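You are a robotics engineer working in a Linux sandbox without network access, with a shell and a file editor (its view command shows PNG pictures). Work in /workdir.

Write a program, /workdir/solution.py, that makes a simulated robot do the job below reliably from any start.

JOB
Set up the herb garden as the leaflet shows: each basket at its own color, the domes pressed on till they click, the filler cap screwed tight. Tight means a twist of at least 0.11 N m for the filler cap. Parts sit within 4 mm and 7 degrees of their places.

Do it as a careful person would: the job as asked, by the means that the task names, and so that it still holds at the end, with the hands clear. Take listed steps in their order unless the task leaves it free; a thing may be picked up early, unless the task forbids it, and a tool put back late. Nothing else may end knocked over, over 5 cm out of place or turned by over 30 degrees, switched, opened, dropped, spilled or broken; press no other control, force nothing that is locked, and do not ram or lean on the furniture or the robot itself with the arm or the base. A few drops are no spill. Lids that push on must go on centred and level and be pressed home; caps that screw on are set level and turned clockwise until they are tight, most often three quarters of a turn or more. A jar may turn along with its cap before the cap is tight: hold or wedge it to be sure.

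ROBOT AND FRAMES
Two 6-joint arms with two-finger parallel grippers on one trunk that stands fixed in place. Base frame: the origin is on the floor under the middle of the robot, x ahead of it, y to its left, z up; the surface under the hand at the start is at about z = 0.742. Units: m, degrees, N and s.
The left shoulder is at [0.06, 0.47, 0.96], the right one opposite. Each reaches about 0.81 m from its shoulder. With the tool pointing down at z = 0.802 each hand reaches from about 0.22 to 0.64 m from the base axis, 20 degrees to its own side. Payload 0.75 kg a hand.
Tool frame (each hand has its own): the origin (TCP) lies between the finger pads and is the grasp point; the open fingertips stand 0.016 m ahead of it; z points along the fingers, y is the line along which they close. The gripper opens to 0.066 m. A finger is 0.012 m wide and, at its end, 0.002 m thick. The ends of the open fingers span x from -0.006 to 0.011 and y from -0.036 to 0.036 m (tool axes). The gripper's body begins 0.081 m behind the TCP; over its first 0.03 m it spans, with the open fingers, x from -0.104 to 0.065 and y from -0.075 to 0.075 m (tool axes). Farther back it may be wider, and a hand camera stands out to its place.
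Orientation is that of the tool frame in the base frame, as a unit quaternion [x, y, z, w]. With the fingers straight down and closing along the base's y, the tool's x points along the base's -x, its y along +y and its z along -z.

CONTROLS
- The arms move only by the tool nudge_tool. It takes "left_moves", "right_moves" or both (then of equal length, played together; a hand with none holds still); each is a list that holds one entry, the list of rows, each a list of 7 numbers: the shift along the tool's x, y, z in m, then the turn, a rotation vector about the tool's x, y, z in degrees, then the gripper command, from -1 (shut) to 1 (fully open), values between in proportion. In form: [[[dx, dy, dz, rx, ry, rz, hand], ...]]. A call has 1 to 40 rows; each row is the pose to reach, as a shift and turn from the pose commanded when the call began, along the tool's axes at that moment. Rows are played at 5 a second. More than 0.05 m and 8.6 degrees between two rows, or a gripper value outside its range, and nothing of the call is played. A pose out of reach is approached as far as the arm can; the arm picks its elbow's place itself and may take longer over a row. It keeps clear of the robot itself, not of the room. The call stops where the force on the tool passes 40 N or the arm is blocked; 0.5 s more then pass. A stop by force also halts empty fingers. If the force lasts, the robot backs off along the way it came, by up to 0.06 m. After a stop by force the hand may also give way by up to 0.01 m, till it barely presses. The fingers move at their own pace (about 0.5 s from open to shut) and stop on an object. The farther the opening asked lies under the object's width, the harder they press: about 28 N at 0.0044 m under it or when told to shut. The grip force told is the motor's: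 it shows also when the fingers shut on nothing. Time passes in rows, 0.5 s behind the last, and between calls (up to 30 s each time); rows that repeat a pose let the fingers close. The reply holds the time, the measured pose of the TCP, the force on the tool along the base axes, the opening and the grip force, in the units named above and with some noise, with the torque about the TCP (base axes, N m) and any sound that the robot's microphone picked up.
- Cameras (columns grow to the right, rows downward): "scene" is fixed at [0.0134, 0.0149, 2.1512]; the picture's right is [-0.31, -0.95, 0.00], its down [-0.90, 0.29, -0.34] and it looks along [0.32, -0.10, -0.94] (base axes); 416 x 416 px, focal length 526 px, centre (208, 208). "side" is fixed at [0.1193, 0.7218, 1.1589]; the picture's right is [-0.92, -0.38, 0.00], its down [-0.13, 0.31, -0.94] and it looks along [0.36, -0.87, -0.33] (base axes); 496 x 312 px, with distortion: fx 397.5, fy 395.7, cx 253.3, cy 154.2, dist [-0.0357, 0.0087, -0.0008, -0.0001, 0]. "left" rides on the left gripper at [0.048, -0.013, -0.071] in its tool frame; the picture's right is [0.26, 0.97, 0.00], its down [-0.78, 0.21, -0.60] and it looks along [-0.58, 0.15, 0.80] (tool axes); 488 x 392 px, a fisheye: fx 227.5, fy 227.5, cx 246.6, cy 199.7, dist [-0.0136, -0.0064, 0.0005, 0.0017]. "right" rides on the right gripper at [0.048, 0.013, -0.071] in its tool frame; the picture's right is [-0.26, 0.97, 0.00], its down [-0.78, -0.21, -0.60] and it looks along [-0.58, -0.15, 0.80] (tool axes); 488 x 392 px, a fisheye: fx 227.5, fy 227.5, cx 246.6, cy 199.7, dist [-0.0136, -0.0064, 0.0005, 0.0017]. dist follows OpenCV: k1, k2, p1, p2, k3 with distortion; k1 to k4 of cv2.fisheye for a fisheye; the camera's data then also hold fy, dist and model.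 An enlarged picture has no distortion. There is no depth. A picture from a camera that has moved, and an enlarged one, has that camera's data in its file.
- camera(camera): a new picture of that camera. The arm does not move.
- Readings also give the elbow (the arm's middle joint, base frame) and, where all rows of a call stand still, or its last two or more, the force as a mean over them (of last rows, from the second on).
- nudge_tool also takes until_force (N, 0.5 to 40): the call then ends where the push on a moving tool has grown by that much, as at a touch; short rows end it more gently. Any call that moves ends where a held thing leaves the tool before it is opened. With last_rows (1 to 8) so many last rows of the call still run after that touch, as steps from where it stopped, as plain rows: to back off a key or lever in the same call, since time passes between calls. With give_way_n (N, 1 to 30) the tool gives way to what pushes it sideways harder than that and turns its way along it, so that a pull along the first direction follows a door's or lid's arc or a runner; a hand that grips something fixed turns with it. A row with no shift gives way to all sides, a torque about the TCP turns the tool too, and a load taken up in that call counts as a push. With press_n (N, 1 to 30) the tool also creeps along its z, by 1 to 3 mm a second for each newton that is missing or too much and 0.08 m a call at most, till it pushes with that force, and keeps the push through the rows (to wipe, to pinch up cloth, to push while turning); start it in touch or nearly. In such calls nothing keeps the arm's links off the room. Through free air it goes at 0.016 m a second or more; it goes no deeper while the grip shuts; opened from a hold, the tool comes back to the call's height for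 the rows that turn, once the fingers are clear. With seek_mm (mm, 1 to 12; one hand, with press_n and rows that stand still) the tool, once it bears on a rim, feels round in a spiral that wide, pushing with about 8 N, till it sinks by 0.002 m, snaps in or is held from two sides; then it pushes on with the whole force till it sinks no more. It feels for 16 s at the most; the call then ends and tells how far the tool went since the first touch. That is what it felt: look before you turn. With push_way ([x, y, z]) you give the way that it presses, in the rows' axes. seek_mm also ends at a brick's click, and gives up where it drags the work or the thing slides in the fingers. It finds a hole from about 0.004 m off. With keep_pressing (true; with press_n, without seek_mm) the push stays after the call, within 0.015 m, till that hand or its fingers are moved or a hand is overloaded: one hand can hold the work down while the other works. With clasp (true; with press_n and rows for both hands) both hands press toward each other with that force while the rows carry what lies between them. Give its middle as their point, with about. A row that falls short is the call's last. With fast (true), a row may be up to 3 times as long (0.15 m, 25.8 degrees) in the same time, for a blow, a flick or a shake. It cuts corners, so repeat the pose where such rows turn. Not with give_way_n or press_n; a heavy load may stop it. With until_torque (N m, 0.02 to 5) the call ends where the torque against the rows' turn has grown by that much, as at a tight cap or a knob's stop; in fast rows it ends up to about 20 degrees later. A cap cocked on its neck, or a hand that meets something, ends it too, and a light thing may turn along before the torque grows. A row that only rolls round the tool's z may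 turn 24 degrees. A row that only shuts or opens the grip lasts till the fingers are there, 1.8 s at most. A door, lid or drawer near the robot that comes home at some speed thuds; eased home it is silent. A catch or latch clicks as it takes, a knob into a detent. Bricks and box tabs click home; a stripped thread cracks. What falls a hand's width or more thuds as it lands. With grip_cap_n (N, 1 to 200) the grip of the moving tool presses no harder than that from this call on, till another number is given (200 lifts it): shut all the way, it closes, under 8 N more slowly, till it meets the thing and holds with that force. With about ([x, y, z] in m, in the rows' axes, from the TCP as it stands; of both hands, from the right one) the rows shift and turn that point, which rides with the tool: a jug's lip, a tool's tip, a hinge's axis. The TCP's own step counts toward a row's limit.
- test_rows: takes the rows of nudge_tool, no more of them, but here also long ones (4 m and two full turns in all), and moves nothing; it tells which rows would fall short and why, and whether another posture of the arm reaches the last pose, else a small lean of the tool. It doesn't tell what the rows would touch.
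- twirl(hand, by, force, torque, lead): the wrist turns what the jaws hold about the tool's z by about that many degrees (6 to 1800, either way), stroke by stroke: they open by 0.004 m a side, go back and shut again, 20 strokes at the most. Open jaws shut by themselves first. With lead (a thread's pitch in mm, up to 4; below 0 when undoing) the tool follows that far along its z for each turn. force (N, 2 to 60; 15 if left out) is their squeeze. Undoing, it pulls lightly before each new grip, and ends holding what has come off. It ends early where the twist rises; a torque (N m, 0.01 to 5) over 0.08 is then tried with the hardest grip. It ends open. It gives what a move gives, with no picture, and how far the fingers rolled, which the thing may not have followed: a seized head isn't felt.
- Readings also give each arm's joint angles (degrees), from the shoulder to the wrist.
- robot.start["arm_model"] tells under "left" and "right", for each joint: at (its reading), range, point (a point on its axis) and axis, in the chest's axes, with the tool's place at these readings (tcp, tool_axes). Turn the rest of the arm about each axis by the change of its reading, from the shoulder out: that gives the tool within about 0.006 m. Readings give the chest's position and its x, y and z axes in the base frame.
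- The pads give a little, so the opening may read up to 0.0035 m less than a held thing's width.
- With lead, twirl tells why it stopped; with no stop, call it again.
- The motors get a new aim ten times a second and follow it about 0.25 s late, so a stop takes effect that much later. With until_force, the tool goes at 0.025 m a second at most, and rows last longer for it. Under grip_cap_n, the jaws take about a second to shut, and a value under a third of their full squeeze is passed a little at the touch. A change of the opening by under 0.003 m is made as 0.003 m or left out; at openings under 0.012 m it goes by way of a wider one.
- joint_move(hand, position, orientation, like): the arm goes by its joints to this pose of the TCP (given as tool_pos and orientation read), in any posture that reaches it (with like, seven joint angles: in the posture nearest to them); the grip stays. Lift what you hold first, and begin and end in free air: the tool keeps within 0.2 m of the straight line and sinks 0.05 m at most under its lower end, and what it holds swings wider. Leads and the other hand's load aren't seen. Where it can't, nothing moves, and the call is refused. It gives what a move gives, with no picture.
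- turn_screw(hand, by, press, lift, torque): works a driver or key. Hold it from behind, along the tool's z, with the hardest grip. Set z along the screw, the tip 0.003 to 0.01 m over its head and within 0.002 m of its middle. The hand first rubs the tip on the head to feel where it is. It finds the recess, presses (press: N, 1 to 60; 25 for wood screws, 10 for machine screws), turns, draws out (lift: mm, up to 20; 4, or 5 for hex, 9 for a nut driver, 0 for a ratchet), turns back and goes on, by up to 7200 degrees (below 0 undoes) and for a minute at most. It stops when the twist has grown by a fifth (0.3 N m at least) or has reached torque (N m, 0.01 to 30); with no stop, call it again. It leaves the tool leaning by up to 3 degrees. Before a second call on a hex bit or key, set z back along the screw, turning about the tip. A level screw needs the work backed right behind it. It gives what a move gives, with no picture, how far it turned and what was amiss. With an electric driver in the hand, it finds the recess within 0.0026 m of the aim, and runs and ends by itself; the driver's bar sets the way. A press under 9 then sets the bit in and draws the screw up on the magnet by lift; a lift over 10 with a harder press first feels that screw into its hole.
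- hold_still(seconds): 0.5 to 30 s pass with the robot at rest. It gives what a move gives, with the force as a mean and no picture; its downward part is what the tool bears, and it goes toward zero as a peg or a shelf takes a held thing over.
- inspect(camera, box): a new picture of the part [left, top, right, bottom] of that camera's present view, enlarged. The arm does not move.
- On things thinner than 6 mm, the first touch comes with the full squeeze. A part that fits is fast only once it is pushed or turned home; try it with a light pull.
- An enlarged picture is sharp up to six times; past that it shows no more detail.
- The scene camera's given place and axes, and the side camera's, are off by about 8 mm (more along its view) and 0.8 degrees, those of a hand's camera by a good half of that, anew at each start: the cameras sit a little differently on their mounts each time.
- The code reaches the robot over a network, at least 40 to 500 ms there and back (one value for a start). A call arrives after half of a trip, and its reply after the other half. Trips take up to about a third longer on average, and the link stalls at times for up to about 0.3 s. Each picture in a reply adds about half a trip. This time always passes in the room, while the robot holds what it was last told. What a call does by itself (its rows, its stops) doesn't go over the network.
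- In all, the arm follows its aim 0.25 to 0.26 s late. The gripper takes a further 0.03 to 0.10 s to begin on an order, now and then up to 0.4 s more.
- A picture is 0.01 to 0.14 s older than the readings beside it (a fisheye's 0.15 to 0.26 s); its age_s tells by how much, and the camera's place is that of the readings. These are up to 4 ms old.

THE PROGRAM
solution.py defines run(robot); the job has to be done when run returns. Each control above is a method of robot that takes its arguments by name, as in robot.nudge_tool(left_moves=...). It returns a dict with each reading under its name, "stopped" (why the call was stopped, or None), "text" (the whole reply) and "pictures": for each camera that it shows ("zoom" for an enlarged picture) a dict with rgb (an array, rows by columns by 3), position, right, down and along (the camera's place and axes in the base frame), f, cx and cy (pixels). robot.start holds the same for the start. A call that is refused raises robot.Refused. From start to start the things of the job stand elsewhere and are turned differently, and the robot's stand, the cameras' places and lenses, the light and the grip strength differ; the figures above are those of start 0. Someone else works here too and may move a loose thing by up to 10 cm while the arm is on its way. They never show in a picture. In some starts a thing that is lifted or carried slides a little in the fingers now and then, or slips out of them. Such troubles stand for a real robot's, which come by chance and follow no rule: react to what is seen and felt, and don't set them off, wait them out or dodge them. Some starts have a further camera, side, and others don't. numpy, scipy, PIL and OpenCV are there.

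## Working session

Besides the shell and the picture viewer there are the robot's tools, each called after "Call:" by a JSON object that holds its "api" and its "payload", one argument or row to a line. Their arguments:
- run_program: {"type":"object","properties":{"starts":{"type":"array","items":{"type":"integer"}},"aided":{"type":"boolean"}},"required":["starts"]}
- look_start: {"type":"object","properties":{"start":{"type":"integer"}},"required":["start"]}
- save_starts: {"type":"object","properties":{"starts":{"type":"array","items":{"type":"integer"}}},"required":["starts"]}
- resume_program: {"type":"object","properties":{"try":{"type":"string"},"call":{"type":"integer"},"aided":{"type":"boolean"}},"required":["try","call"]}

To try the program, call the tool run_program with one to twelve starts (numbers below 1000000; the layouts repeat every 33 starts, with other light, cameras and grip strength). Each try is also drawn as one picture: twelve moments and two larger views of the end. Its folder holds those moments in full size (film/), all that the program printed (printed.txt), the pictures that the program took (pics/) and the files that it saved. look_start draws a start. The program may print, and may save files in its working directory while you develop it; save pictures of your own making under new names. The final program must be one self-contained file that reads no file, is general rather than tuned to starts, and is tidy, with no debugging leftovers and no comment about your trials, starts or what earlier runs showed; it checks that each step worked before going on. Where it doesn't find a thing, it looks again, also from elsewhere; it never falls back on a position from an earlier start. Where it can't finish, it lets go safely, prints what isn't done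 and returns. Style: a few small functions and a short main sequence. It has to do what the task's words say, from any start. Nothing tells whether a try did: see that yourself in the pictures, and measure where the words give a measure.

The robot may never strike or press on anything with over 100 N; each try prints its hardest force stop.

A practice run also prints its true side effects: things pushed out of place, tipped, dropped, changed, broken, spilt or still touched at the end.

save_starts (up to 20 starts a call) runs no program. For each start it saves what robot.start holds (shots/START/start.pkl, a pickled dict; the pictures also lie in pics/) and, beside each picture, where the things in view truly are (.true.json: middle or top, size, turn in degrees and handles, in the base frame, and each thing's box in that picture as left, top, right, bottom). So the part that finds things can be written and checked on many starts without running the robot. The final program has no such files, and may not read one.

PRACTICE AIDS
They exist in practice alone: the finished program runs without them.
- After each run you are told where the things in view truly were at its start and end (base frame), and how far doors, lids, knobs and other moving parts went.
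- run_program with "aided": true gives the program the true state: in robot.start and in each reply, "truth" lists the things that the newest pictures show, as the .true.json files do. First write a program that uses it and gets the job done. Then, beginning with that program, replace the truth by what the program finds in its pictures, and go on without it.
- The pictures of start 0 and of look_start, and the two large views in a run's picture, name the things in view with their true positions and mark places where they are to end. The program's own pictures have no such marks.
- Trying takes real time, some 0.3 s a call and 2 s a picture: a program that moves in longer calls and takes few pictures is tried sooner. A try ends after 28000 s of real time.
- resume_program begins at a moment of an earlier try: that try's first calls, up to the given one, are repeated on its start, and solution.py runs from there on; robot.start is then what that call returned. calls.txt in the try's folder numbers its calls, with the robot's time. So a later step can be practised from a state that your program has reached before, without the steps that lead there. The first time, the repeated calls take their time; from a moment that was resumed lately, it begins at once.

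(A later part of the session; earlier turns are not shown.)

```bash
cd /workdir && cat src/g_belief.py src/h_map.py src/i_arm.py
```

```text
# ---------------------------------------------------------------- where things are

class Belief:
    """Kalman filter over the poses of the parts, the cameras' mounts and the arms' errors."""

    def __init__(self):
        self.frames, self.cov = [], np.zeros((0, 0))

    def enter(self, frame):
        self.frames.append(frame)
        self.cov = np.pad(self.cov, (0, 6))
        return slice(len(self.cov) - 6, len(self.cov))

    def update(self, H, info, pull):
        gain = self.cov @ H.T @ np.linalg.inv(np.eye(len(H)) + info @ H @ self.cov @ H.T)
        self.cov -= gain @ info @ H @ self.cov
        self.cov = (self.cov + self.cov.T) / 2
        step = gain @ pull
        for frame in self.frames:
            frame.shift(step[frame.slot])


class Frame:
    """An uncertain pose within a parent frame."""

    def __init__(self, belief, parent, local, cov):
        self.belief, self.slot = belief, belief.enter(self)
        self.put(parent, local, cov)

    def put(self, parent, local, cov, keep=0.0):
        """Sets the pose anew, keeping only a share of what was known of it."""
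        self.parent, self.local = parent, local
        self.belief.cov[self.slot] *= keep
        self.belief.cov[:, self.slot] *= keep
        self.loosen((1 - keep ** 2) * cov)

    def loosen(self, cov):
        self.belief.cov[self.slot, self.slot] += cov

    def shift(self, step):
        self.local = moved(self.local, step)

    @property
    def T(self):
        return self.parent.T @ self.local if self.parent else self.local

    def motion(self):
        return carry(self.T)

    def slope(self):
        """How the frame moves in the base frame with each unknown of the filter."""
        H = self.parent.slope() if self.parent else np.zeros((6, len(self.belief.cov)))
        H[:, self.slot] = self.motion()
        return H

    def slope_in(self, other):
        """The same as seen from another frame, along this frame's own axes."""
        return carry(inv(self.T)) @ (self.slope() - other.slope())


class Joints(Frame):
    """The tool's pose from the shoulder. Its unknowns are the joints' zero errors, which leave the TCP
    in place at the home posture."""

    HOME = joints_for(pose((0.13, 0, -0.17), Y * np.pi))

    def __init__(self, belief, shoulder):
        super().__init__(belief, shoulder, pose(), np.diag(np.radians([0.9, 0.4, 0.4, 2.4, 2.4, 3.2]) ** 2))
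        self.read, self.zero = self.HOME, np.zeros(6)
        self.shift(0)

    def shift(self, step):
        self.zero = self.zero + step
        self.origin = pose((chain(self.HOME) - chain(self.HOME + self.zero))[6, :3, 3])
        self.local = self.origin @ chain(self.read + self.zero)[6]

    def motion(self):
        J = jacobian(chain(self.read + self.zero))
        J[:3] -= jacobian(chain(self.HOME + self.zero))[:3]
        return carry(pose(self.T[:3, 3])) @ J


def level(T, mm, degrees):
    """A spread given along the base's axes, in the axes of the pose T."""
    A = carry(pose(turn=T[:3, :3].T))
    return A @ spread(mm, degrees) @ A.T


class Part(Frame):
    """A thing of the kit. It has no parent while it is not known where it is. tried lists the grips used on it,
    missed the poses at which it was looked for in vain."""

    def __init__(self, belief, name, kind, colour):
        self.name, self.kind, self.colour = name, kind, colour
        self.tried, self.missed, self.lost_at = [], [], None
        super().__init__(belief, None, pose(), spread(0, 0))

    @property
    def located(self):
        return self.parent.located if isinstance(self.parent, Part) else self.parent is not None

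    @property
    def middle(self):
        return apply(self.T, self.kind.middle)

    def loosen(self, cov):
        free = np.r_[np.ones(5), not self.kind.round]
        super().loosen(cov * free * free[:, None])

    def attach(self, parent, mm, degrees, T=None):
        T = self.T if T is None else T
        self.put(parent, inv(parent.T) @ T, level(T, mm, degrees))

    def lose(self):
        self.lost_at = self.middle if self.located else self.lost_at
        self.put(None, pose(), spread(0, 0))

    def surprise(self):
        """How much speaks against a lost part being found at its present pose."""
        if self.lost_at is None:
            return 0
        again = sum(np.linalg.norm((T - self.T)[:3, 3]) < 0.015 and T[2, :3] @ self.T[2, :3] > 0.9 for T in self.missed)
        toppled = self.T[2, :3] @ self.kind.rests[0][2, :3] < 0.9
        return min(0.1 + np.linalg.norm(self.middle - self.lost_at), 0.4) + 0.1 * toppled + 0.2 * min(again, 2)

    def jolt(self):
        """How the part may move unnoticed: by sliding on the table, in the fingers or in its seat."""
        if not self.parent.parent:
            return level(self.T, (5, 5, 0.2), (0.2, 0.2, 4))
        if isinstance(self.parent, Part):
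            return spread((1.5, 1.5, 3), 3)
        A = carry(inv(self.local) @ pose(TIP))
        return A @ spread((3, 0.5, 4), (4, 12, 4)) @ A.T

    def slide(self, mm, degrees):
        """Allows for the part having slid on what it stands on."""
        self.loosen(level(self.T, (mm, mm, 0), (0, 0, degrees)))


class Trouble(Exception):
    """A step did not go as planned."""


class Link:
    """Calls the robot's controls and counts the clicks that it hears."""

    def __init__(self, robot):
        self.robot, self.start, self.clicks = robot, robot.start, 0

    def call(self, control, **arguments):
        try:
            reply = getattr(self.robot, control)(**arguments)
        except self.robot.Refused as refusal:
            raise Trouble(refusal) from refusal
        self.clicks += any(sound in reply['text'] for sound in ('click', 'snap'))
        return reply


class Camera(Frame):
    def __init__(self, link, name, belief, parent, local, cov):
        super().__init__(belief, parent, local, cov)
        self.link, self.name, self.fingers = link, name, Shape()

    def shoot(self):
        self.whole = View(self.link.call('camera', camera=self.name)['pictures'][self.name], self)
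        return self.whole

    def zoom(self, middle, half):
        """An enlarged picture of a square of the last whole one."""
        size = self.whole.size
        half = np.clip(half, size[0] / 12, size.min() / 2)
        middle = np.clip(middle, half, size - half)
        reply = self.link.call('inspect', camera=self.name, box=np.r_[middle - half, middle + half].astype(int).tolist())
        return View(reply['pictures']['zoom'], self, self.whole)


# ---------------------------------------------------------------- finding things by colour

# Red and blue against green, and brightness, as logarithms against the table's colour: means, then spreads.
COLOURS = {'table': (0, 0, -0.05, 0.025, 0.022, 0.35), 'white': (0.09, 0.085, 0.1, 0.028, 0.028, 0.35),
           'grey': (0.075, 0.12, -0.15, 0.045, 0.045, 0.28), 'clear': (-0.018, 0.068, 0.1, 0.025, 0.024, 0.25),
           'dark': (-0.04, 0.16, -1.2, 0.11, 0.1, 0.35), 'brown': (0.41, -0.3, -1.2, 0.12, 0.2, 0.4),
           'green': (-1.2, -0.65, -0.6, 0.4, 0.22, 0.5), 'yellow': (0.28, -1.4, -0.2, 0.08, 0.4, 0.5),
           'blue': (-1.0, 0.45, -0.5, 0.35, 0.15, 0.5), 'purple': (0.87, 1.15, -1.5, 0.3, 0.35, 0.7),
           'orange': (0.76, -1.15, -0.6, 0.14, 0.35, 0.5), 'shade': (-0.07, -0.03, -0.8, 0.08, 0.06, 0.25)}
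CELL, CORNER, CELLS = 2 * MM, np.array([0.1, -0.85]), np.array([500, 800])
BASE_PLATE = Shape(box(-200, 180, -620, 620, 773, 835))


def colours_of(rgb, table):
    """For each colour's name, the pixels that may have that colour."""
    light = np.log(rgb + 8) - np.log(table + 8)
    values = np.stack([light[..., 0] - light[..., 1], light[..., 2] - light[..., 1], light[..., 1]], -1)
    costs = np.array([(((values - c[:3]) / c[3:]) ** 2).sum(-1) for c in np.float32(list(COLOURS.values()))])
    return {name: (cost < costs.min(0) + 3) & (cost <= costs[0]) & (cost < 14) for name, cost in zip(COLOURS, costs)}


def covers(region, points):
    cells = np.clip(np.int32((points[..., :2] - CORNER) / CELL), 0, CELLS - 1)
    return region[cells[..., 0], cells[..., 1]] > 0


def hull(region):
    """The convex outline round the large pieces of a region, filled."""
    region = cv2.morphologyEx(np.uint8(region), cv2.MORPH_OPEN, np.ones((7, 7)))
    pieces = cv2.findContours(region, cv2.RETR_EXTERNAL, cv2.CHAIN_APPROX_SIMPLE)[0]
    pieces = [piece for piece in pieces if cv2.contourArea(piece) >= 0.15 * max(map(cv2.contourArea, pieces))]
    return cv2.fillConvexPoly(0 * region, cv2.convexHull(np.vstack(pieces)), 1) if pieces else region


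class TableMap:
    """Pictures of one camera, thrown onto the table's plane and sorted by colour. top is what surely is
    the table's top; ground takes in its shaded borders too."""

    def __init__(self, views, table, parts):
        self.table, self.eye, camera = table, apply(inv(table.T), views[0].T[:3, 3]), views[0].camera
        flat = CORNER + CELL * np.indices(CELLS).transpose(1, 2, 0)
        points = apply(table.T, np.dstack([flat, 0 * flat[..., 0]]))
        rgb, self.seen = np.zeros(points.shape, np.float32), np.zeros(CELLS, bool)
        for view in views:
            pixels = view.pixels(points)
            shown = view.shows(pixels, 1)
            rgb[shown], self.seen = view.sample(pixels)[shown], self.seen | shown
        if camera.parent:
            local = apply(inv(camera.parent.T), points[self.seen])
            self.seen[self.seen] = ~camera.fingers.hides(local, camera.local[:3, 3], 1.5 * MM)
        self.seen &= ~self.shadow(BASE_PLATE, inv(table.T))
        rgb = cv2.GaussianBlur(rgb, (0, 0), 0.8)
        middle = self.seen & (np.abs(flat - (0.47, 0)) < (0.2, 0.45)).all(2) & ~self.shadows(parts)
        top = middle & (rgb[..., 1] >= np.percentile(rgb[middle, 1], 30))
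        for _ in range(2):
            self.colours = colours_of(rgb, np.median(rgb[top] / rgb[top, 1:2], 0) * np.median(rgb[top, 1]))
            top = self.colours['table'] & middle
        self.bare = self.seen & (self.colours['table'] | self.colours['shade'])
        self.top = hull(self.seen & self.colours['table'])
        self.ground = hull(self.top | self.bare & cv2.dilate(self.top, np.ones((51, 51))))

    def cells(self, points):
        """Where points above the table appear in the map."""
        scale = self.eye[2] / np.maximum(self.eye[2] - points[..., 2:], 0.02)
        return (self.eye[:2] + scale * (points[..., :2] - self.eye[:2]) - CORNER) / CELL

    def shadow(self, shape, T, low=(0, 0), size=CELLS):
        mask = np.zeros(size, np.uint8)
        for solid in shape.solids:
            corners = (self.cells(apply(T, solid.corners)) - low)[:, ::-1]
            cv2.fillConvexPoly(mask, cv2.convexHull(np.int32(8 * corners)), 1, shift=3)
        return mask > 0

    def shadows(self, parts):
        return np.any([self.shadow(part.kind.shape, inv(self.table.T) @ part.T) for part in parts], 0)

    def match(self, shape, T, marks, reach):
        """How well the part's shadow fits the marks near the pose T, and the pose where it fits best."""
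        cells = self.cells(apply(T, shape.corners()))
        low, size = np.int32(cells.min(0)) - 4, np.int32(np.ptp(cells, axis=0)) + 10
        inside = np.float32(self.shadow(shape, T, low, size))
        ring = cv2.dilate(inside, np.ones((7, 7))) - inside
        window = cv2.warpAffine(marks, np.float32([[1, 0, reach - low[1]], [0, 1, reach - low[0]]]),
                                tuple(size[::-1] + 2 * reach))
        scores = (cv2.matchTemplate(window, inside / inside.sum(), cv2.TM_CCORR)
                  - cv2.matchTemplate(np.maximum(window, 0), ring / ring.sum(), cv2.TM_CCORR))
        step = np.array(np.unravel_index(scores.argmax(), scores.shape)) - reach
        return scores.max(), pose(np.r_[step * CELL, 0]) @ T

    def candidates(self, part, others, clutter):
        """Scores and poses on the table at which the part may be, the best first. Once lost, it may have toppled."""
        free = (self.seen & ~clutter & ~self.shadows(others)) * cv2.dilate(self.ground, np.ones((15, 15)))
        free, own = cv2.erode(free, np.ones((3, 3))), self.colours[part.colour]
        marks = np.float32(free * np.select([own, self.bare], [1, -0.2 if part.colour == 'clear' else -0.7], -0.2))
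        blobs = cv2.morphologyEx(free * own, cv2.MORPH_CLOSE, np.ones((3, 3)))
        _, _, stats, middles = cv2.connectedComponentsWithStats(cv2.morphologyEx(blobs, cv2.MORPH_OPEN, np.ones((3, 3))))
        shape, rests, found = part.kind.shape, part.kind.rests[:1 if part.lost_at is None else None], []
        area = self.shadow(shape, pose((0.45, 0, 0)) @ rests[0]).sum()
        for stat, middle in zip(stats[1:], middles[1:]):
            if 0.25 * area < stat[4] < 10 * area:
                reach = int(max(stat[2:4]) / 3 + 4)
                for rest in rests:
                    upright = part.kind.round and abs(rest[2, 2]) > 0.9
                    tries = [self.match(shape, self.centred(shape, T @ rest, middle[::-1]), marks, reach)
                             for T in turns(1 if upright else 48)]
                    for i, (score, T) in enumerate(tries):
                        if score >= max(0.15, tries[i - 1][0], tries[(i + 1) % len(tries)][0]):
                            found.append(self.match(shape, T, marks, reach))
        found = [(score, T) for score, T in found if covers(self.ground, apply(T, part.kind.middle))]
        return sorted(found, key=lambda pair: -pair[0])

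    def centred(self, shape, T, cell):
        for _ in range(4):
            cells = self.cells(apply(T, shape.corners()))
            T = pose(np.r_[0.9 * CELL * (cell - (cells.max(0) + cells.min(0)) / 2), 0]) @ T
        return T


# ---------------------------------------------------------------- moving an arm

PLAY, SPAN = spread(0.35, 0.1), 0.588
STIFFNESS = np.array([150, 265, 227, 80, 80, 30])
# A joint rests behind its command by so many degrees: in any case, for each N m of weight,
# for the way that it last turned, and for that way and each N m. The spreads of these follow.
LAG = np.radians([(0, 0, 0.17, 0), (-0.16, -0.12, 0.2, 0.085), (0, -0.09, 0.42, 0), (0, -0.5, 0.15, 0),
                  (0, -0.24, 0.2, 0), (0, 0, 0.2, 0)])
LAG_SPREAD = np.radians([(0.03, 0, 0.06, 0), (0.1, 0.02, 0.1, 0.02), (0.1, 0.02, 0.12, 0), (0.05, 0.1, 0.06, 0),
                         (0.05, 0.1, 0.06, 0), (0.05, 0, 0.06, 0)])


class Arm:
    def __init__(self, link, name, belief):
        self.link, self.name, self.side = link, name, 1 if name == 'left' else -1
        self.foot = pose((0.06, 0.47 * self.side, 0.96))
        self.home = pose((0.21, 0.58 * self.side, 1.08), Z * 0.6 * self.side) @ pose(turn=Y * np.pi)
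        self.shoulder = Frame(belief, None, self.foot, spread(1, (0.1, 0.1, 0)))
        self.joints = Joints(belief, self.shoulder)
        self.tool = Frame(belief, self.joints, pose(), PLAY)
        self.command, self.opening, self.squeeze, self.load, self.hold, self.gaze = None, OPEN, 200, None, None, None
        self.read(link.start)
        self.mount = inv(self.foot @ chain(self.joints.read)[6]) @ View(link.start['pictures'][name], None).given
        self.camera = Camera(link, name, belief, self.tool, self.mount, spread((3, 3.5, 7), 0.25))
        self.lag, self.lag_cov = LAG.T.flatten(), np.diag(LAG_SPREAD.T.flatten() ** 2)

    def read(self, reply):
        turn = Rotation.from_quat(reply[self.name + '_orientation']).as_matrix()
        self.note(pose(reply[self.name + '_tool_pos'], turn))
        self.width, self.angles = reply[self.name + '_grip_width'], reply[self.name + '_joint angles']
        self.push, self.torque = reply[self.name + '_wrist_force'][2], -turn[:, 2] @ reply[self.name + '_torque']

    def note(self, T):
        """Takes in the tool's pose as the motors tell it."""
        q = joints_for(inv(self.foot) @ T)
        keep = np.exp(-np.linalg.norm(q - self.joints.read) ** 2 / 0.5)
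        self.tool.put(self.joints, moved(pose(), keep * twist(self.tool.local)), PLAY, keep)
        self.joints.read = q
        self.joints.shift(0)

    @property
    def holding(self):
        return self.load is not None and self.width > 6 * MM

    def holds(self):
        """The grip as it is now, which is preferred, and as it was meant."""
        return [Grip(inv(self.load.local), self.hold.width, -10), self.hold]

    def shoot(self):
        view = self.camera.shoot()
        self.note(view.given @ inv(self.mount))
        self.camera.fingers = finger_shape(round(self.width / MM))
        return view

    def aim(self, T):
        """The joint readings at which the tool truly is at the pose T."""
        return joints_for(inv(self.shoulder.T @ self.joints.origin) @ T @ inv(self.tool.local)) - self.joints.zero

    def reached(self, q):
        return self.shoulder.T @ self.joints.origin @ chain(q + self.joints.zero)[6] @ self.tool.local

    def lifted(self, T, height, span):
        """The pose T lifted, and drawn in till the wrist is within the span from the shoulder."""
        wrist = apply(raised(T, height), -HAND * Z) - self.shoulder.T[:3, 3] - self.joints.origin[:3, 3]
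        excess = np.hypot(*wrist[:2]) - np.sqrt(max(span ** 2 - wrist[2] ** 2, 0.01))
        return pose(np.r_[-unit(wrist[:2]) * max(excess, 0), height]) @ T

    def ascent(self, T, height, span=SPAN):
        """Joint readings along the way up from the pose T, as far as the arm can go."""
        poses = [self.lifted(T, h, max(SPAN, 0.603 - h / 3)) for h in np.linspace(0, height, int(height / 0.015) + 2)]
        path = self.aim(np.array(poses + [self.lifted(T, height, span)] * (span < SPAN)))
        if not within_limits(path[0]):
            raise Trouble('it is out of reach')
        return path[np.logical_and.accumulate(within_limits(path))]

    def above(self, T, height):
        return self.reached(self.ascent(T, height)[-1])

    def reset(self):
        """Makes the commanded pose known, which all rows are reckoned from."""
        T = self.foot @ chain(self.ascent(self.tool.T, 0.015)[-1])[6]
        self.read(self.link.call('joint_move', hand=self.name, position=T[:3, 3].tolist(), like=list(self.angles),
                                 orientation=Rotation.from_matrix(T[:3, :3]).as_quat().tolist()))
        self.command = joints_for(inv(self.foot) @ T)

    def play(self, commands):
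        """Sends joint commands as rows."""
        self.gaze = None
        for first in range(0, len(commands), 40):
            start, batch = inv(chain(self.command)[6]), commands[first:first + 40]
            rows = [[*twist(start @ chain(q)[6]) / (1, 1, 1, DEG, DEG, DEG), 2 * self.opening / OPEN - 1] for q in batch]
            reply = self.link.call('nudge_tool', grip_cap_n=self.squeeze, **{self.name + '_moves': [np.array(rows).tolist()]})
            self.read(reply)
            self.command = self.joints.read if reply['stopped'] else batch[-1]
            if reply['stopped']:
                raise Trouble(reply['stopped'])

    def follow(self, path, pace, push=None):
        """Moves along joint readings, leading each joint by its lag. A move that may touch something
        is given a push: the force in N with which it bears down."""
        if not within_limits(path).all():
            raise Trouble('it is out of reach')
        commands, last = [self.command], self.joints.read
        lift = (self.load.kind.weight if self.load else 0) - (push or 0)
        for q in path:
            frames, way = chain(q), np.tanh((q - last) * len(path) / (0.05 * DEG))
            load = weight(frames)
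            terms = np.hstack([np.diag(term) for term in (np.ones(6), load, way, way * np.abs(load))])
            lead = terms @ self.lag + lift * jacobian(frames)[2] / STIFFNESS
            commands += [last + lead, q + lead]
            last = q
        self.play(timed(np.array(commands), pace))
        if push is None:
            self.learn(terms, np.abs(way) > 0.7, last - self.joints.read, np.linalg.norm(last - commands[0]))

    def learn(self, terms, driven, miss, stride):
        """Improves the lags from where a move through free air has ended."""
        back = np.linalg.pinv(jacobian(chain(self.joints.read)), 0.01)
        scatter = back @ spread((0.6, 0.6, 1), 0.12) @ back.T + (0.06 * DEG) ** 2 * np.eye(6)
        self.lag_cov[:6, :6] += min(0.05 + stride, 0.6) * scatter
        H = terms[driven]
        gain = self.lag_cov @ H.T @ np.linalg.inv(H @ self.lag_cov @ H.T + scatter[driven][:, driven])
        self.lag += gain @ np.clip(miss[driven], -DEG, DEG)
        self.lag_cov -= gain @ H @ self.lag_cov

    def line(self, *goals, push=None):
        poses = [self.tool.T]
        for T in goals:
            step = twist(inv(poses[-1]) @ T)
            count = int(max(np.linalg.norm(step[:3]) / 0.012, np.linalg.norm(step[3:]) / 0.1)) + 1
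            poses += [moved(poses[-1], step * (k + 1) / count) for k in range(count)]
        self.follow(self.aim(np.array(poses[1:])), 0.5 / min(len(goals), 2), push)

    def rise(self, height):
        path = self.ascent(self.tool.T, height)
        self.follow(path[len(path) > 1:], 0.5, push=0)

    def grip(self, opening, squeeze=200):
        self.opening, self.squeeze = min(opening, OPEN), squeeze
        self.play([self.command] * 3)


def timed(path, pace):
    """Rows along a path of joint commands that start and end gently and keep to the limits of a row."""
    poses = [chain(q)[6] for q in path]
    steps = np.array([twist(inv(a) @ b) for a, b in zip(poses, poses[1:])])
    lengths = np.max([np.linalg.norm(steps[:, :3], axis=1) / 0.042, np.linalg.norm(steps[:, 3:], axis=1) / (8 * DEG),
                      np.abs(np.diff(path, axis=0)).max(1) / (12 * DEG)], 0)
    count = int(lengths.sum() / pace) + 3
    speeds = np.minimum(np.minimum(np.arange(count) + 1, count - np.arange(count)) / 3, 1)
    marks = np.r_[np.cumsum(speeds) / speeds.sum(), 1] * lengths.sum()
    return np.column_stack([np.interp(marks, np.r_[0, np.cumsum(lengths)], joint) for joint in path.T])
```

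```bash
cd /workdir && cat src/j_bench.py src/k_plan.py src/l_look.py
```

```text
# ---------------------------------------------------------------- the work place

BASKETS = ('blue', 'green', 'orange', 'purple', 'yellow')


class Bench:
    """The arms, the cameras and all that is known of the things on the table."""

    def __init__(self, robot):
        self.link, self.belief = link, belief = Link(robot), Belief()
        self.table = Frame(belief, None, pose(0.742 * Z), spread((0, 0, 8), (0.1, 0.1, 0)))
        self.scene = Camera(link, 'scene', belief, None, View(robot.start['pictures']['scene'], None).given,
                            spread((6, 6, 12), 0.6))
        self.arms = [Arm(link, name, belief) for name in ('left', 'right')]
        self.parts, self.top, self.clutter = [], np.zeros(CELLS, np.uint8), np.zeros(CELLS, bool)
        self.leaflet, self.tank = self.add('leaflet', LEAFLET, 'white'), self.add('tank', TANK, 'white')
        self.deck, self.lamp = self.add('deck', DECK, 'dark'), self.add('lamp', LAMP, 'white')
        self.post = self.add('post', POST, 'grey')
        self.baskets = {colour: self.add(colour + ' basket', BASKET, colour) for colour in BASKETS}
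        self.cap, self.pump = self.add('filler cap', CAP, 'blue'), self.add('pump', PUMP, 'dark')
        self.sponges = [self.add('sponge', SPONGE, 'brown') for _ in HOLES]
        self.domes = [self.add('dome', DOME, 'clear') for _ in HOLES]
        for arm in self.arms:
            view, fingers = View(robot.start['pictures'][arm.name], arm.camera), finger_shape(round(arm.width / MM))
            self.accept(Fit(view, arm.tool, lambda T: fingers.edges, inv(arm.mount), self.doubt(view, arm.tool)))

    def add(self, name, kind, colour):
        self.parts.append(Part(self.belief, name, kind, colour))
        return self.parts[-1]

    def other(self, arm):
        return self.arms[1 - self.arms.index(arm)]

    def known(self, *but):
        return [part for part in self.parts if part.located and part not in but]

    def squash(self, part):
        """How a soft part is pressed flat by the fingers that hold it."""
        for arm in self.arms:
            if arm.load is part and part.kind.soft:
                across, share = part.local[1, :3], np.clip(1 - (arm.width + 0.7 * MM) / arm.hold.width, 0, 0.25)
                return pose(turn=np.eye(3) - share * np.outer(across, across))
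        return pose()

    def edges(self, view, part, T):
        """The edge points of a part that can be seen when T is its pose in the camera."""
        shape, T = part.kind.shape, T @ self.squash(part)
        eye = np.linalg.inv(T)[:3, 3]
        edges = shape.seen_from(eye)
        edges = edges[view.shows(view.project(apply(T, edges[:, :3])))]
        screens = [(other.kind.shape, inv(other.T) @ view.T @ T, -0.3 * MM) for other in self.known(part)]
        screens += [(shape, pose(), -0.15 * MM), (view.camera.fingers, view.camera.local @ view.aim @ T, 0.8 * MM)]
        screens += [(gripper_shape(round(arm.width / MM)), inv(arm.tool.T) @ view.T @ T, MM)
                    for arm in self.arms if arm.camera is not view.camera]
        for screen, U, margin in screens:
            edges = edges[~screen.hides(apply(U, edges[:, :3]), apply(U, eye), margin)]
        return turned(self.squash(part), edges)

    def doubt(self, view, frame):
        """Covariance of a frame's pose in the camera."""
        H = frame.slope_in(view.camera)
        return H @ self.belief.cov @ H.T + spread(0.3, 0.2)

    def fit(self, view, part):
        return Fit(view, part, lambda T: self.edges(view, part, T), inv(view.T) @ part.T, self.doubt(view, part))

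    def accept(self, fit, least=0.55):
        if fit.share > least:
            step = twist(inv(fit.frame.T) @ fit.view.T @ fit.T)
            trust = np.linalg.inv(np.eye(6) + fit.info @ slack(fit.T, fit.middle))
            self.belief.update(fit.frame.slope_in(fit.view.camera), trust @ fit.info, trust @ (fit.pull + fit.info @ step))
        return fit.share > least

    def observe(self, view, part):
        """Follows a part in a picture. Where its outline fits poorly, it may have slid or been knocked."""
        fit = self.fit(view, part)
        if fit.count > 25 and fit.share < 0.85:
            other = wide_fit(view, part, lambda T: self.edges(view, part, T), self.doubt(view, part) + part.jolt(), 8)
            if other.count > 25 and other.share > 0.7 and other.merit > fit.merit + 0.03:
                part.loosen(part.jolt())
                fit = other
        jump = np.linalg.norm(apply(view.T @ fit.T, fit.middle) - apply(part.T, fit.middle))
        return self.accept(fit, min(0.55 + 0.05 * jump / MM, 0.72)) and fit.count >= 20

    def orient(self, view, parts):
        """Finds a group of parts all at once, where the group's pose in the camera is far from sure."""
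        def edges_at(T):
            return np.vstack([turned(U, self.edges(view, part, T @ U)) for part, U in layout])
        layout, cov = [(part, inv(parts[0].T) @ part.T) for part in parts], self.belief.cov.copy()
        found = self.accept(wide_fit(view, parts[0], edges_at, self.doubt(view, parts[0]), 50), 0.6)
        self.belief.cov += 0.03 * (cov - self.belief.cov)
        return found

    def find(self, views, parts):
        """Looks for these parts all over the table, as far as the pictures of one camera show it."""
        def trial(score, T):
            part.attach(self.table, (4, 4, 0.1), (0.1, 0.1, 5), self.table.T @ T)
            fit = self.fit(max(views, key=lambda view: view.margin(apply(part.T, part.kind.shape.corners()))), part)
            return (fit.share > 0.5) * (score + fit.share - part.surprise()), score, T, fit
        chart, fits = TableMap(views, self.table, self.known()), []
        for part in parts:
            trials = [trial(*candidate) for candidate in chart.candidates(part, self.known(), self.clutter)[:6]]
            worth, score, T, fit = max(trials, key=itemgetter(0), default=(0,) * 4)
            if trials and fit.share < 0.85 and not part.kind.round:
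                trials += [trial(score - 0.15, pose(T[:3, 3]) @ U @ pose(turn=T[:3, :3])) for U in turns(18)]
                worth, score, T, fit = max(trials, key=itemgetter(0))
            part.put(None, pose(), spread(0, 0))
            if worth > 0.9:
                part.attach(self.table, (100, 100, 0.1), (0.1, 0.1, 20), self.table.T @ T)
                fits.append(fit)
        for fit in fits:
            self.accept(fit, 0)

    def overview(self):
        """Enlarged pictures of the whole table from the scene camera."""
        whole = self.scene.shoot()
        ground = whole.pixels([(x, y, 0.74) for x in np.linspace(0.25, 0.7, 5) for y in np.linspace(-0.6, 0.45, 10)])
        middles = np.unique(np.clip(np.round(4 * ground / whole.size), 1, 3), axis=0) * whole.size / 4
        return [self.scene.zoom(middle, whole.size[0] / 4) for middle in middles]

    def map_table(self, views):
        """Notes where things show that are not of the kit, and the rest of the table's top."""
        chart = TableMap(views, self.table, self.known())
        self.clutter = chart.seen & ~chart.bare & ~ndimage.binary_dilation(chart.shadows(self.known()), iterations=5)
        self.top = chart.top * ~ndimage.binary_opening(self.clutter, np.ones((9, 9)))

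    def room(self, points, things):
        """How far points are from the table, the robot's base plate and these shapes at their poses."""
        gaps = np.minimum(points[..., 2] - self.table.T[2, 3], BASE_PLATE.distance(points) - 0.005)
        low, high = points.reshape(-1, 3).min(0) - 0.03, points.reshape(-1, 3).max(0) + 0.03
        for shape, T in things:
            corners = apply(T, shape.corners())
            if (corners.max(0) > low).all() and (corners.min(0) < high).all():
                gaps = np.minimum(gaps, shape.distance(apply(inv(T), points)))
        return gaps

    def things(self, *but):
        return [(part.kind.shape, part.T) for part in self.known(*but) if part.parent not in but]

    def hand_room(self, tools, width, things):
        """Room around the gripper at these poses; more is asked for the farther from the fingertips."""
        dots = gripper_dots(width)
        return (self.room(spread_out(tools, dots), things) - 0.04 * (TIP[2] - dots[:, 2])).min(-1)


def slack(T, middle):
    """What a single picture cannot tell of a part whose pose in the camera is T, about the middle of what it shows."""
    sight = apply(T, middle)
    far, A = np.linalg.norm(sight), carry(pose(middle, T[:3, :3].T @ rot(cross(Z, unit(sight)))))
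    return A @ spread((0.1 + 0.4 * far, 0.1 + 0.4 * far, 2 * far + 6 * far ** 2), (1.2 * far, 1.2 * far, 0.2 * far)) @ A.T


def turned(T, edges):
    return np.column_stack([apply(T, edges[:, :3]), edges[:, 3:6] @ T[:3, :3].T, edges[:, 6:9] @ T[:3, :3].T, edges[:, 9]])


def spread_out(poses, points):
    return points @ poses[..., :3, :3].swapaxes(-1, -2) + poses[..., None, :3, 3]


# ---------------------------------------------------------------- choosing grips and ways

def strain(arm, tools):
    """How awkward these tool poses are for the arm; infinite where it cannot work there."""
    waist, shoulder, elbow, forearm, wrist, roll = np.moveaxis(arm.aim(tools), -1, 0) / DEG
    able = ((np.abs(waist) < 120) & (shoulder < 69.7) & (elbow > 25) & (elbow < 165) & (np.abs(forearm) < 140)
            & (wrist > 18) & (wrist < 120) & (np.abs(roll) < 163))
    cost = ((np.maximum(60 - elbow, 0) / 12) ** 2 + (np.maximum(40 - wrist, 0) / 15) ** 2
            + (np.maximum(shoulder - 63, 0) / 3) ** 2 + (forearm / 100) ** 2 + (roll / 200) ** 2)
    return np.where(able, cost, np.inf)


def hold_costs(bench, tools, rise):
    """Cost for each arm of working at these tool poses and of rising from them."""
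    tilt = np.arccos(np.clip(-tools[..., 2, 2], -1, 1)) / DEG
    sight = np.arccos(np.clip(-tools[..., 2, :3] @ (-0.58, 0, 0.8), -1, 1)) / DEG
    cost = 6 * np.tanh((tilt / 50) ** 2) + (np.maximum(sight - 65, 0) / 12) ** 2
    return np.array([cost + (strain(arm, tools) + strain(arm, raised(tools, rise))) / 2 for arm in bench.arms])


def options(bench, part, T, rise, grips=None, obstacles=()):
    """Tool poses, by grip and turn, for the part at the pose T, and their costs for each arm."""
    grips = grips or part.kind.grips
    tools = T @ part.kind.alike @ np.array([grip.T for grip in grips])[:, None]
    costs, things = hold_costs(bench, tools, rise), bench.things(part) + list(obstacles)
    for i, grip in enumerate(grips):
        able = np.isfinite(costs[:, i]).any(0)
        if able.any():
            room = bench.hand_room(tools[i, able], grip.width + SPARE, things)
            costs[:, i, able] += np.where(room > -4 * MM, 4 * np.exp(-room.clip(-4 * MM) / (3 * MM)), np.inf)
            costs[:, i] += grip.cost + part.tried.count(grip)
    return tools, costs


def cheapest(costs):
    return np.unravel_index(costs.argmin(), costs.shape)


def stopovers(bench, part):
    """Poses where the part could be put down for a new grip: on the table, the deck also on the tank's rim."""
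    inside = cv2.erode(bench.top * ~bench.clutter, np.ones((21, 21)))
    poses = [T @ part.kind.rests[0] for T in turns(1 if part.kind.round else 16)]
    places = np.array([pose((x, y, 0)) for x in np.arange(0.24, 0.62, 0.025) for y in np.arange(-0.5, 0.45, 0.025)])
    poses = (places[:, None] @ poses).reshape(-1, 4, 4)
    poses = list(bench.table.T @ poses[covers(inside, spread_out(poses, 0.8 * part.kind.shape.dots[::7])).all(1)])
    if part is bench.deck:
        poses += [bench.tank.T @ pose((x * MM, 0, RIM * MM), turn * DEG * Z)
                  for x in range(-105, 106, 15) for turn in (-30, -15, 0, 15, 30) if abs(x) > 15]
    return np.array(poses)


def overhang(part):
    """How far a part has to be drawn out from under the robot's base plate before it can be lifted."""
    return max(BASE_PLATE.corners()[:, 0].max() + 0.012 - apply(part.T, part.kind.shape.corners())[:, 0].min(), 0)


def plan(bench, part, goal):
    """Arm, grip and the tool's pose on the part for taking it, and a stopover if that grip cannot bring it to its goal."""
    tools, taking = options(bench, part, part.T, 0.03)
    taking = np.maximum(taking, hold_costs(bench, pose(overhang(part) * X) @ tools, 0.03))
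    leaving = options(bench, part, goal, part.kind.depth + 0.01)[1].min(2)
    costs, stop = taking + leaving[..., None], None
    if costs.min() > 9:
        poses = stopovers(bench, part)
        holds = part.kind.alike[::3 if part.kind.round else 1] @ np.array([grip.T for grip in part.kind.grips])[:, None]
        between = np.array([hold_costs(bench, poses[:, None] @ hold, 0.03).min(2) for hold in holds]).transpose(2, 1, 0)
        rough = (taking.min(2) + between).min((1, 2)) + (between + leaving).min((1, 2))
        free = (poses[i] for i in np.argsort(rough) if rough[i] + 5 < costs.min() and has_room(bench, part, poses[i]))
        for T in islice(free, 12 if part.kind.round else 60):
            between = options(bench, part, T, 0.03)[1].min(2)
            total = taking + between[..., None] + (between + leaving).min() + 5
            if total.min() < costs.min():
                costs, stop = total, T
    if np.isinf(costs.min()):
        raise Trouble('no grip reaches both the part and its place')
    arm, grip, turn = cheapest(costs)
    return bench.arms[arm], part.kind.grips[grip], inv(part.T) @ tools[grip, turn], stop


def free_place(bench, arm):
    """A pose on the table at which the arm can put down what it holds."""
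    part, index = arm.load, bench.arms.index(arm)
    poses = stopovers(bench, part)
    costs = hold_costs(bench, poses[:, None] @ part.kind.alike @ arm.hold.T, 0.03)[index].min(1)
    for T in poses[np.argsort(costs)[:np.isfinite(costs).sum()]]:
        if has_room(bench, part, T) and np.isfinite(options(bench, part, T, 0.03, arm.holds())[1][index].min()):
            return T
    raise Trouble('there is no place to put it down')


def has_room(bench, part, T):
    shape, things = part.kind.shape, bench.things(part) + [(BASE_PLATE, pose(-0.05 * Z))]
    if T[2, 3] > bench.table.T[2, 3] + 0.05:
        return True
    return all(min(other.distance(apply(inv(U) @ T, shape.dots)).min(), shape.distance(apply(inv(T) @ U, other.dots)).min())
               > 0.012 for other, U in things)


def way_room(bench, arm, path):
    tools, things = np.array([arm.reached(q) for q in path]), bench.things(arm.load)
    room = bench.hand_room(tools, max(arm.width, arm.opening), things)
    if arm.load:
        room = np.minimum(room, bench.room(spread_out(tools @ arm.load.local, arm.load.kind.shape.dots), things).min(1))
    return room


def travel(bench, arm, goal):
    """Takes the tool through free air to a pose: up, across and down."""
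    start, best = arm.tool.T, (np.inf, None)
    for height, span in product((0, 0.03, 0.06, 0.1, 0.15, 0.2), (0.588, 0.5, 0.42)):
        up, down = [arm.ascent(T, max(start[2, 3], goal[2, 3]) + height - T[2, 3], span) for T in (start, goal)]
        across = np.linspace(up[-1], down[-1], int(np.abs(up[-1] - down[-1]).max() / (4 * DEG)) + 2)
        path = np.vstack([up, across, down[::-1]])
        path = path[1:][np.abs(np.diff(path, axis=0)).max(1) > 1e-6]
        if len(path) == 0:
            return
        room, places = way_room(bench, arm, np.vstack([up[0], path])), np.array([arm.reached(q) for q in path])
        ends = [gap + 0.3 * np.linalg.norm((places - T)[:, :2, 3], axis=1) - MM
                for gap, T in ((min(room[0], 0), start), (room[-1], goal))]
        lack = (np.minimum(np.min(ends, 0), 0.022) - room[1:]).max()
        best = min(best, (lack, path), key=itemgetter(0))
        if lack < 0:
            break
    if best[0] > 0.015:
        raise Trouble('there is no free way')
    arm.follow(best[1], 1)


def parked(arm):
    return np.linalg.norm((arm.tool.T - arm.home)[:3, 3]) < 0.03


def call_up(bench, arm):
    """Clears the way for this arm."""
    for other in bench.arms:
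        if other is not arm and not parked(other):
            travel(bench, other, other.home)


# ---------------------------------------------------------------- looking around

def views(bench, arm, spots):
    """Pictures with a target before the fingers, from those spots that the arm can get to. A spot is the target,
    the heading from the way out from the shoulder, the tool's tilt and its distance."""
    if not any(other.load for other in bench.arms):
        call_up(bench, arm)
    for target, heading, tilt, distance in spots:
        out = target - arm.foot[:3, 3]
        T = pose(target, Z * (np.arctan2(out[1], out[0]) + arm.side * heading * DEG)) @ pose(turn=Y * (180 - tilt) * DEG)
        T = arm.lifted(T @ pose(distance * np.array([0.2, 0, -1])), 0, 0.56)
        if within_limits(arm.aim(T), 3 * DEG) and bench.hand_room(T, OPEN, bench.things()) > 0.02:
            arm.opening = OPEN
            travel(bench, arm, T)
            yield arm.shoot()


def calibrate(bench, arm):
    """Learns the arm's errors from views of the parts in several postures."""
    parts, oriented = bench.known(bench.leaflet), False
    if not parts:
        raise Trouble('the scene camera does not show the parts')
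    far = parts[0].T[:3, 3]
    near = np.array([0.38, 0.3 * arm.side, far[2]])
    for view in views(bench, arm, ((far, 0, 0, 0.24), (near, 0, 0, 0.2), (near, 70, -15, 0.16), (far, 50, 20, 0.2),
                                   (far, -30, 25, 0.18))):
        oriented = oriented or bench.orient(view, parts)
        for part in bench.known():
            if oriented and np.linalg.norm((part.T - view.T)[:3, 3]) < 0.42:
                bench.observe(view, part)
    if not oriented:
        raise Trouble(f'the {arm.name} camera does not show the parts')


def sweep(bench, parts):
    """Looks over the table with the hands' cameras till all of these parts are found."""
    places = ((0.3, 0.58), (0.55, 0.55), (0.6, 0.25), (0.45, 0.05), (0.24, 0.15), (0.26, 0.35))
    pictures = (view for posture in ((0, -10, 0.24), (60, -25, 0.16)) for arm in bench.arms[::-1] for view in views(
        bench, arm, [(np.array([x, y * arm.side, bench.table.T[2, 3]]), *posture) for x, y in places]))
    while (missing := [part for part in parts if not part.located]) and (view := next(pictures, None)):
        bench.find([view], missing)
    if missing:
        raise Trouble('no camera shows the ' + ' or the '.join(part.name for part in missing))


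def look_around(bench):
    for arm in bench.arms:
        arm.reset()
        arm.rise(max(1.03 - arm.tool.T[2, 3], 0.01))
    call_up(bench, None)
    overview = bench.overview()
    bench.find(overview, bench.parts)
    for arm in bench.arms:
        calibrate(bench, arm)
    bench.find(overview, [part for part in bench.parts if not part.located])
    sweep(bench, [part for part in bench.parts if part is not bench.leaflet])
    bench.map_table(overview)


def seen_in(bench, view, parts):
    return [part for part in dict.fromkeys(parts) if bench.observe(view, part)]


def look(bench, arm, *parts):
    """Takes a picture with the hand's camera; returns those of the parts that it finds there."""
    return seen_in(bench, arm.shoot(), parts)


def look_on(bench, arm, target, radius):
    """Sets the free hand to watch a place from the side."""
    for view in islice(views(bench, arm, [(target, heading, 60, 0.32) for heading in (-45, -25, 0)]), 1):
        arm.gaze = view.around(target, radius)


def garden(bench):
    """The tank and all that is built on it."""
    parts = [bench.tank]
    for holder in parts:
        parts += [part for part in bench.parts if part.parent is holder]
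    return parts


def from_above(bench, part, radius):
    """An enlarged picture of what lies around the part, with both arms out of the way."""
    call_up(bench, None)
    return bench.scene.zoom(*bench.scene.shoot().around(part.middle, radius))


def find_garden(bench):
    """Makes sure of where the garden stands; it may have been pushed."""
    view, parts = from_above(bench, bench.tank, 0.3), garden(bench)
    if not seen_in(bench, view, [part for part in parts if part in (bench.tank, bench.deck)]):
        bench.tank.slide(50, 15)
        if not bench.orient(view, parts):
            raise Trouble('the tank does not show')


def shows(bench, part):
    """Looks at a part of the garden from several sides and tells whether it is there."""
    arm = min(bench.arms, key=lambda arm: np.linalg.norm(part.middle - arm.foot[:3, 3]))
    seen = [part in seen_in(bench, view, garden(bench))
            for view in views(bench, arm, [(part.middle, heading, 35, 0.09) for heading in (-35, 0, 35)])]
    return 2 * sum(seen) > len(seen)


def label_colours(bench):
    """The colours of the deck's labels, hole by hole."""
    def hue(logs):
        return unit(logs - logs.mean(-1, keepdims=True))
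    view = from_above(bench, bench.deck, 0.2)
    bench.observe(view, bench.deck)
    spots = np.array([[(x + u, v, DECK_TOP) for u in range(-18, 19, 2) for v in range(-49, -39)] for x, _ in HOLES])
    labels = hue(np.log(view.sample(view.pixels(apply(bench.deck.T, spots * MM))).mean(1) + 8))
    baskets = hue(np.array([(COLOURS[name][0], 0, COLOURS[name][1]) for name in bench.baskets]))
    return [list(bench.baskets)[k] for k in linear_sum_assignment(labels @ baskets.T, maximize=True)[1]]
```

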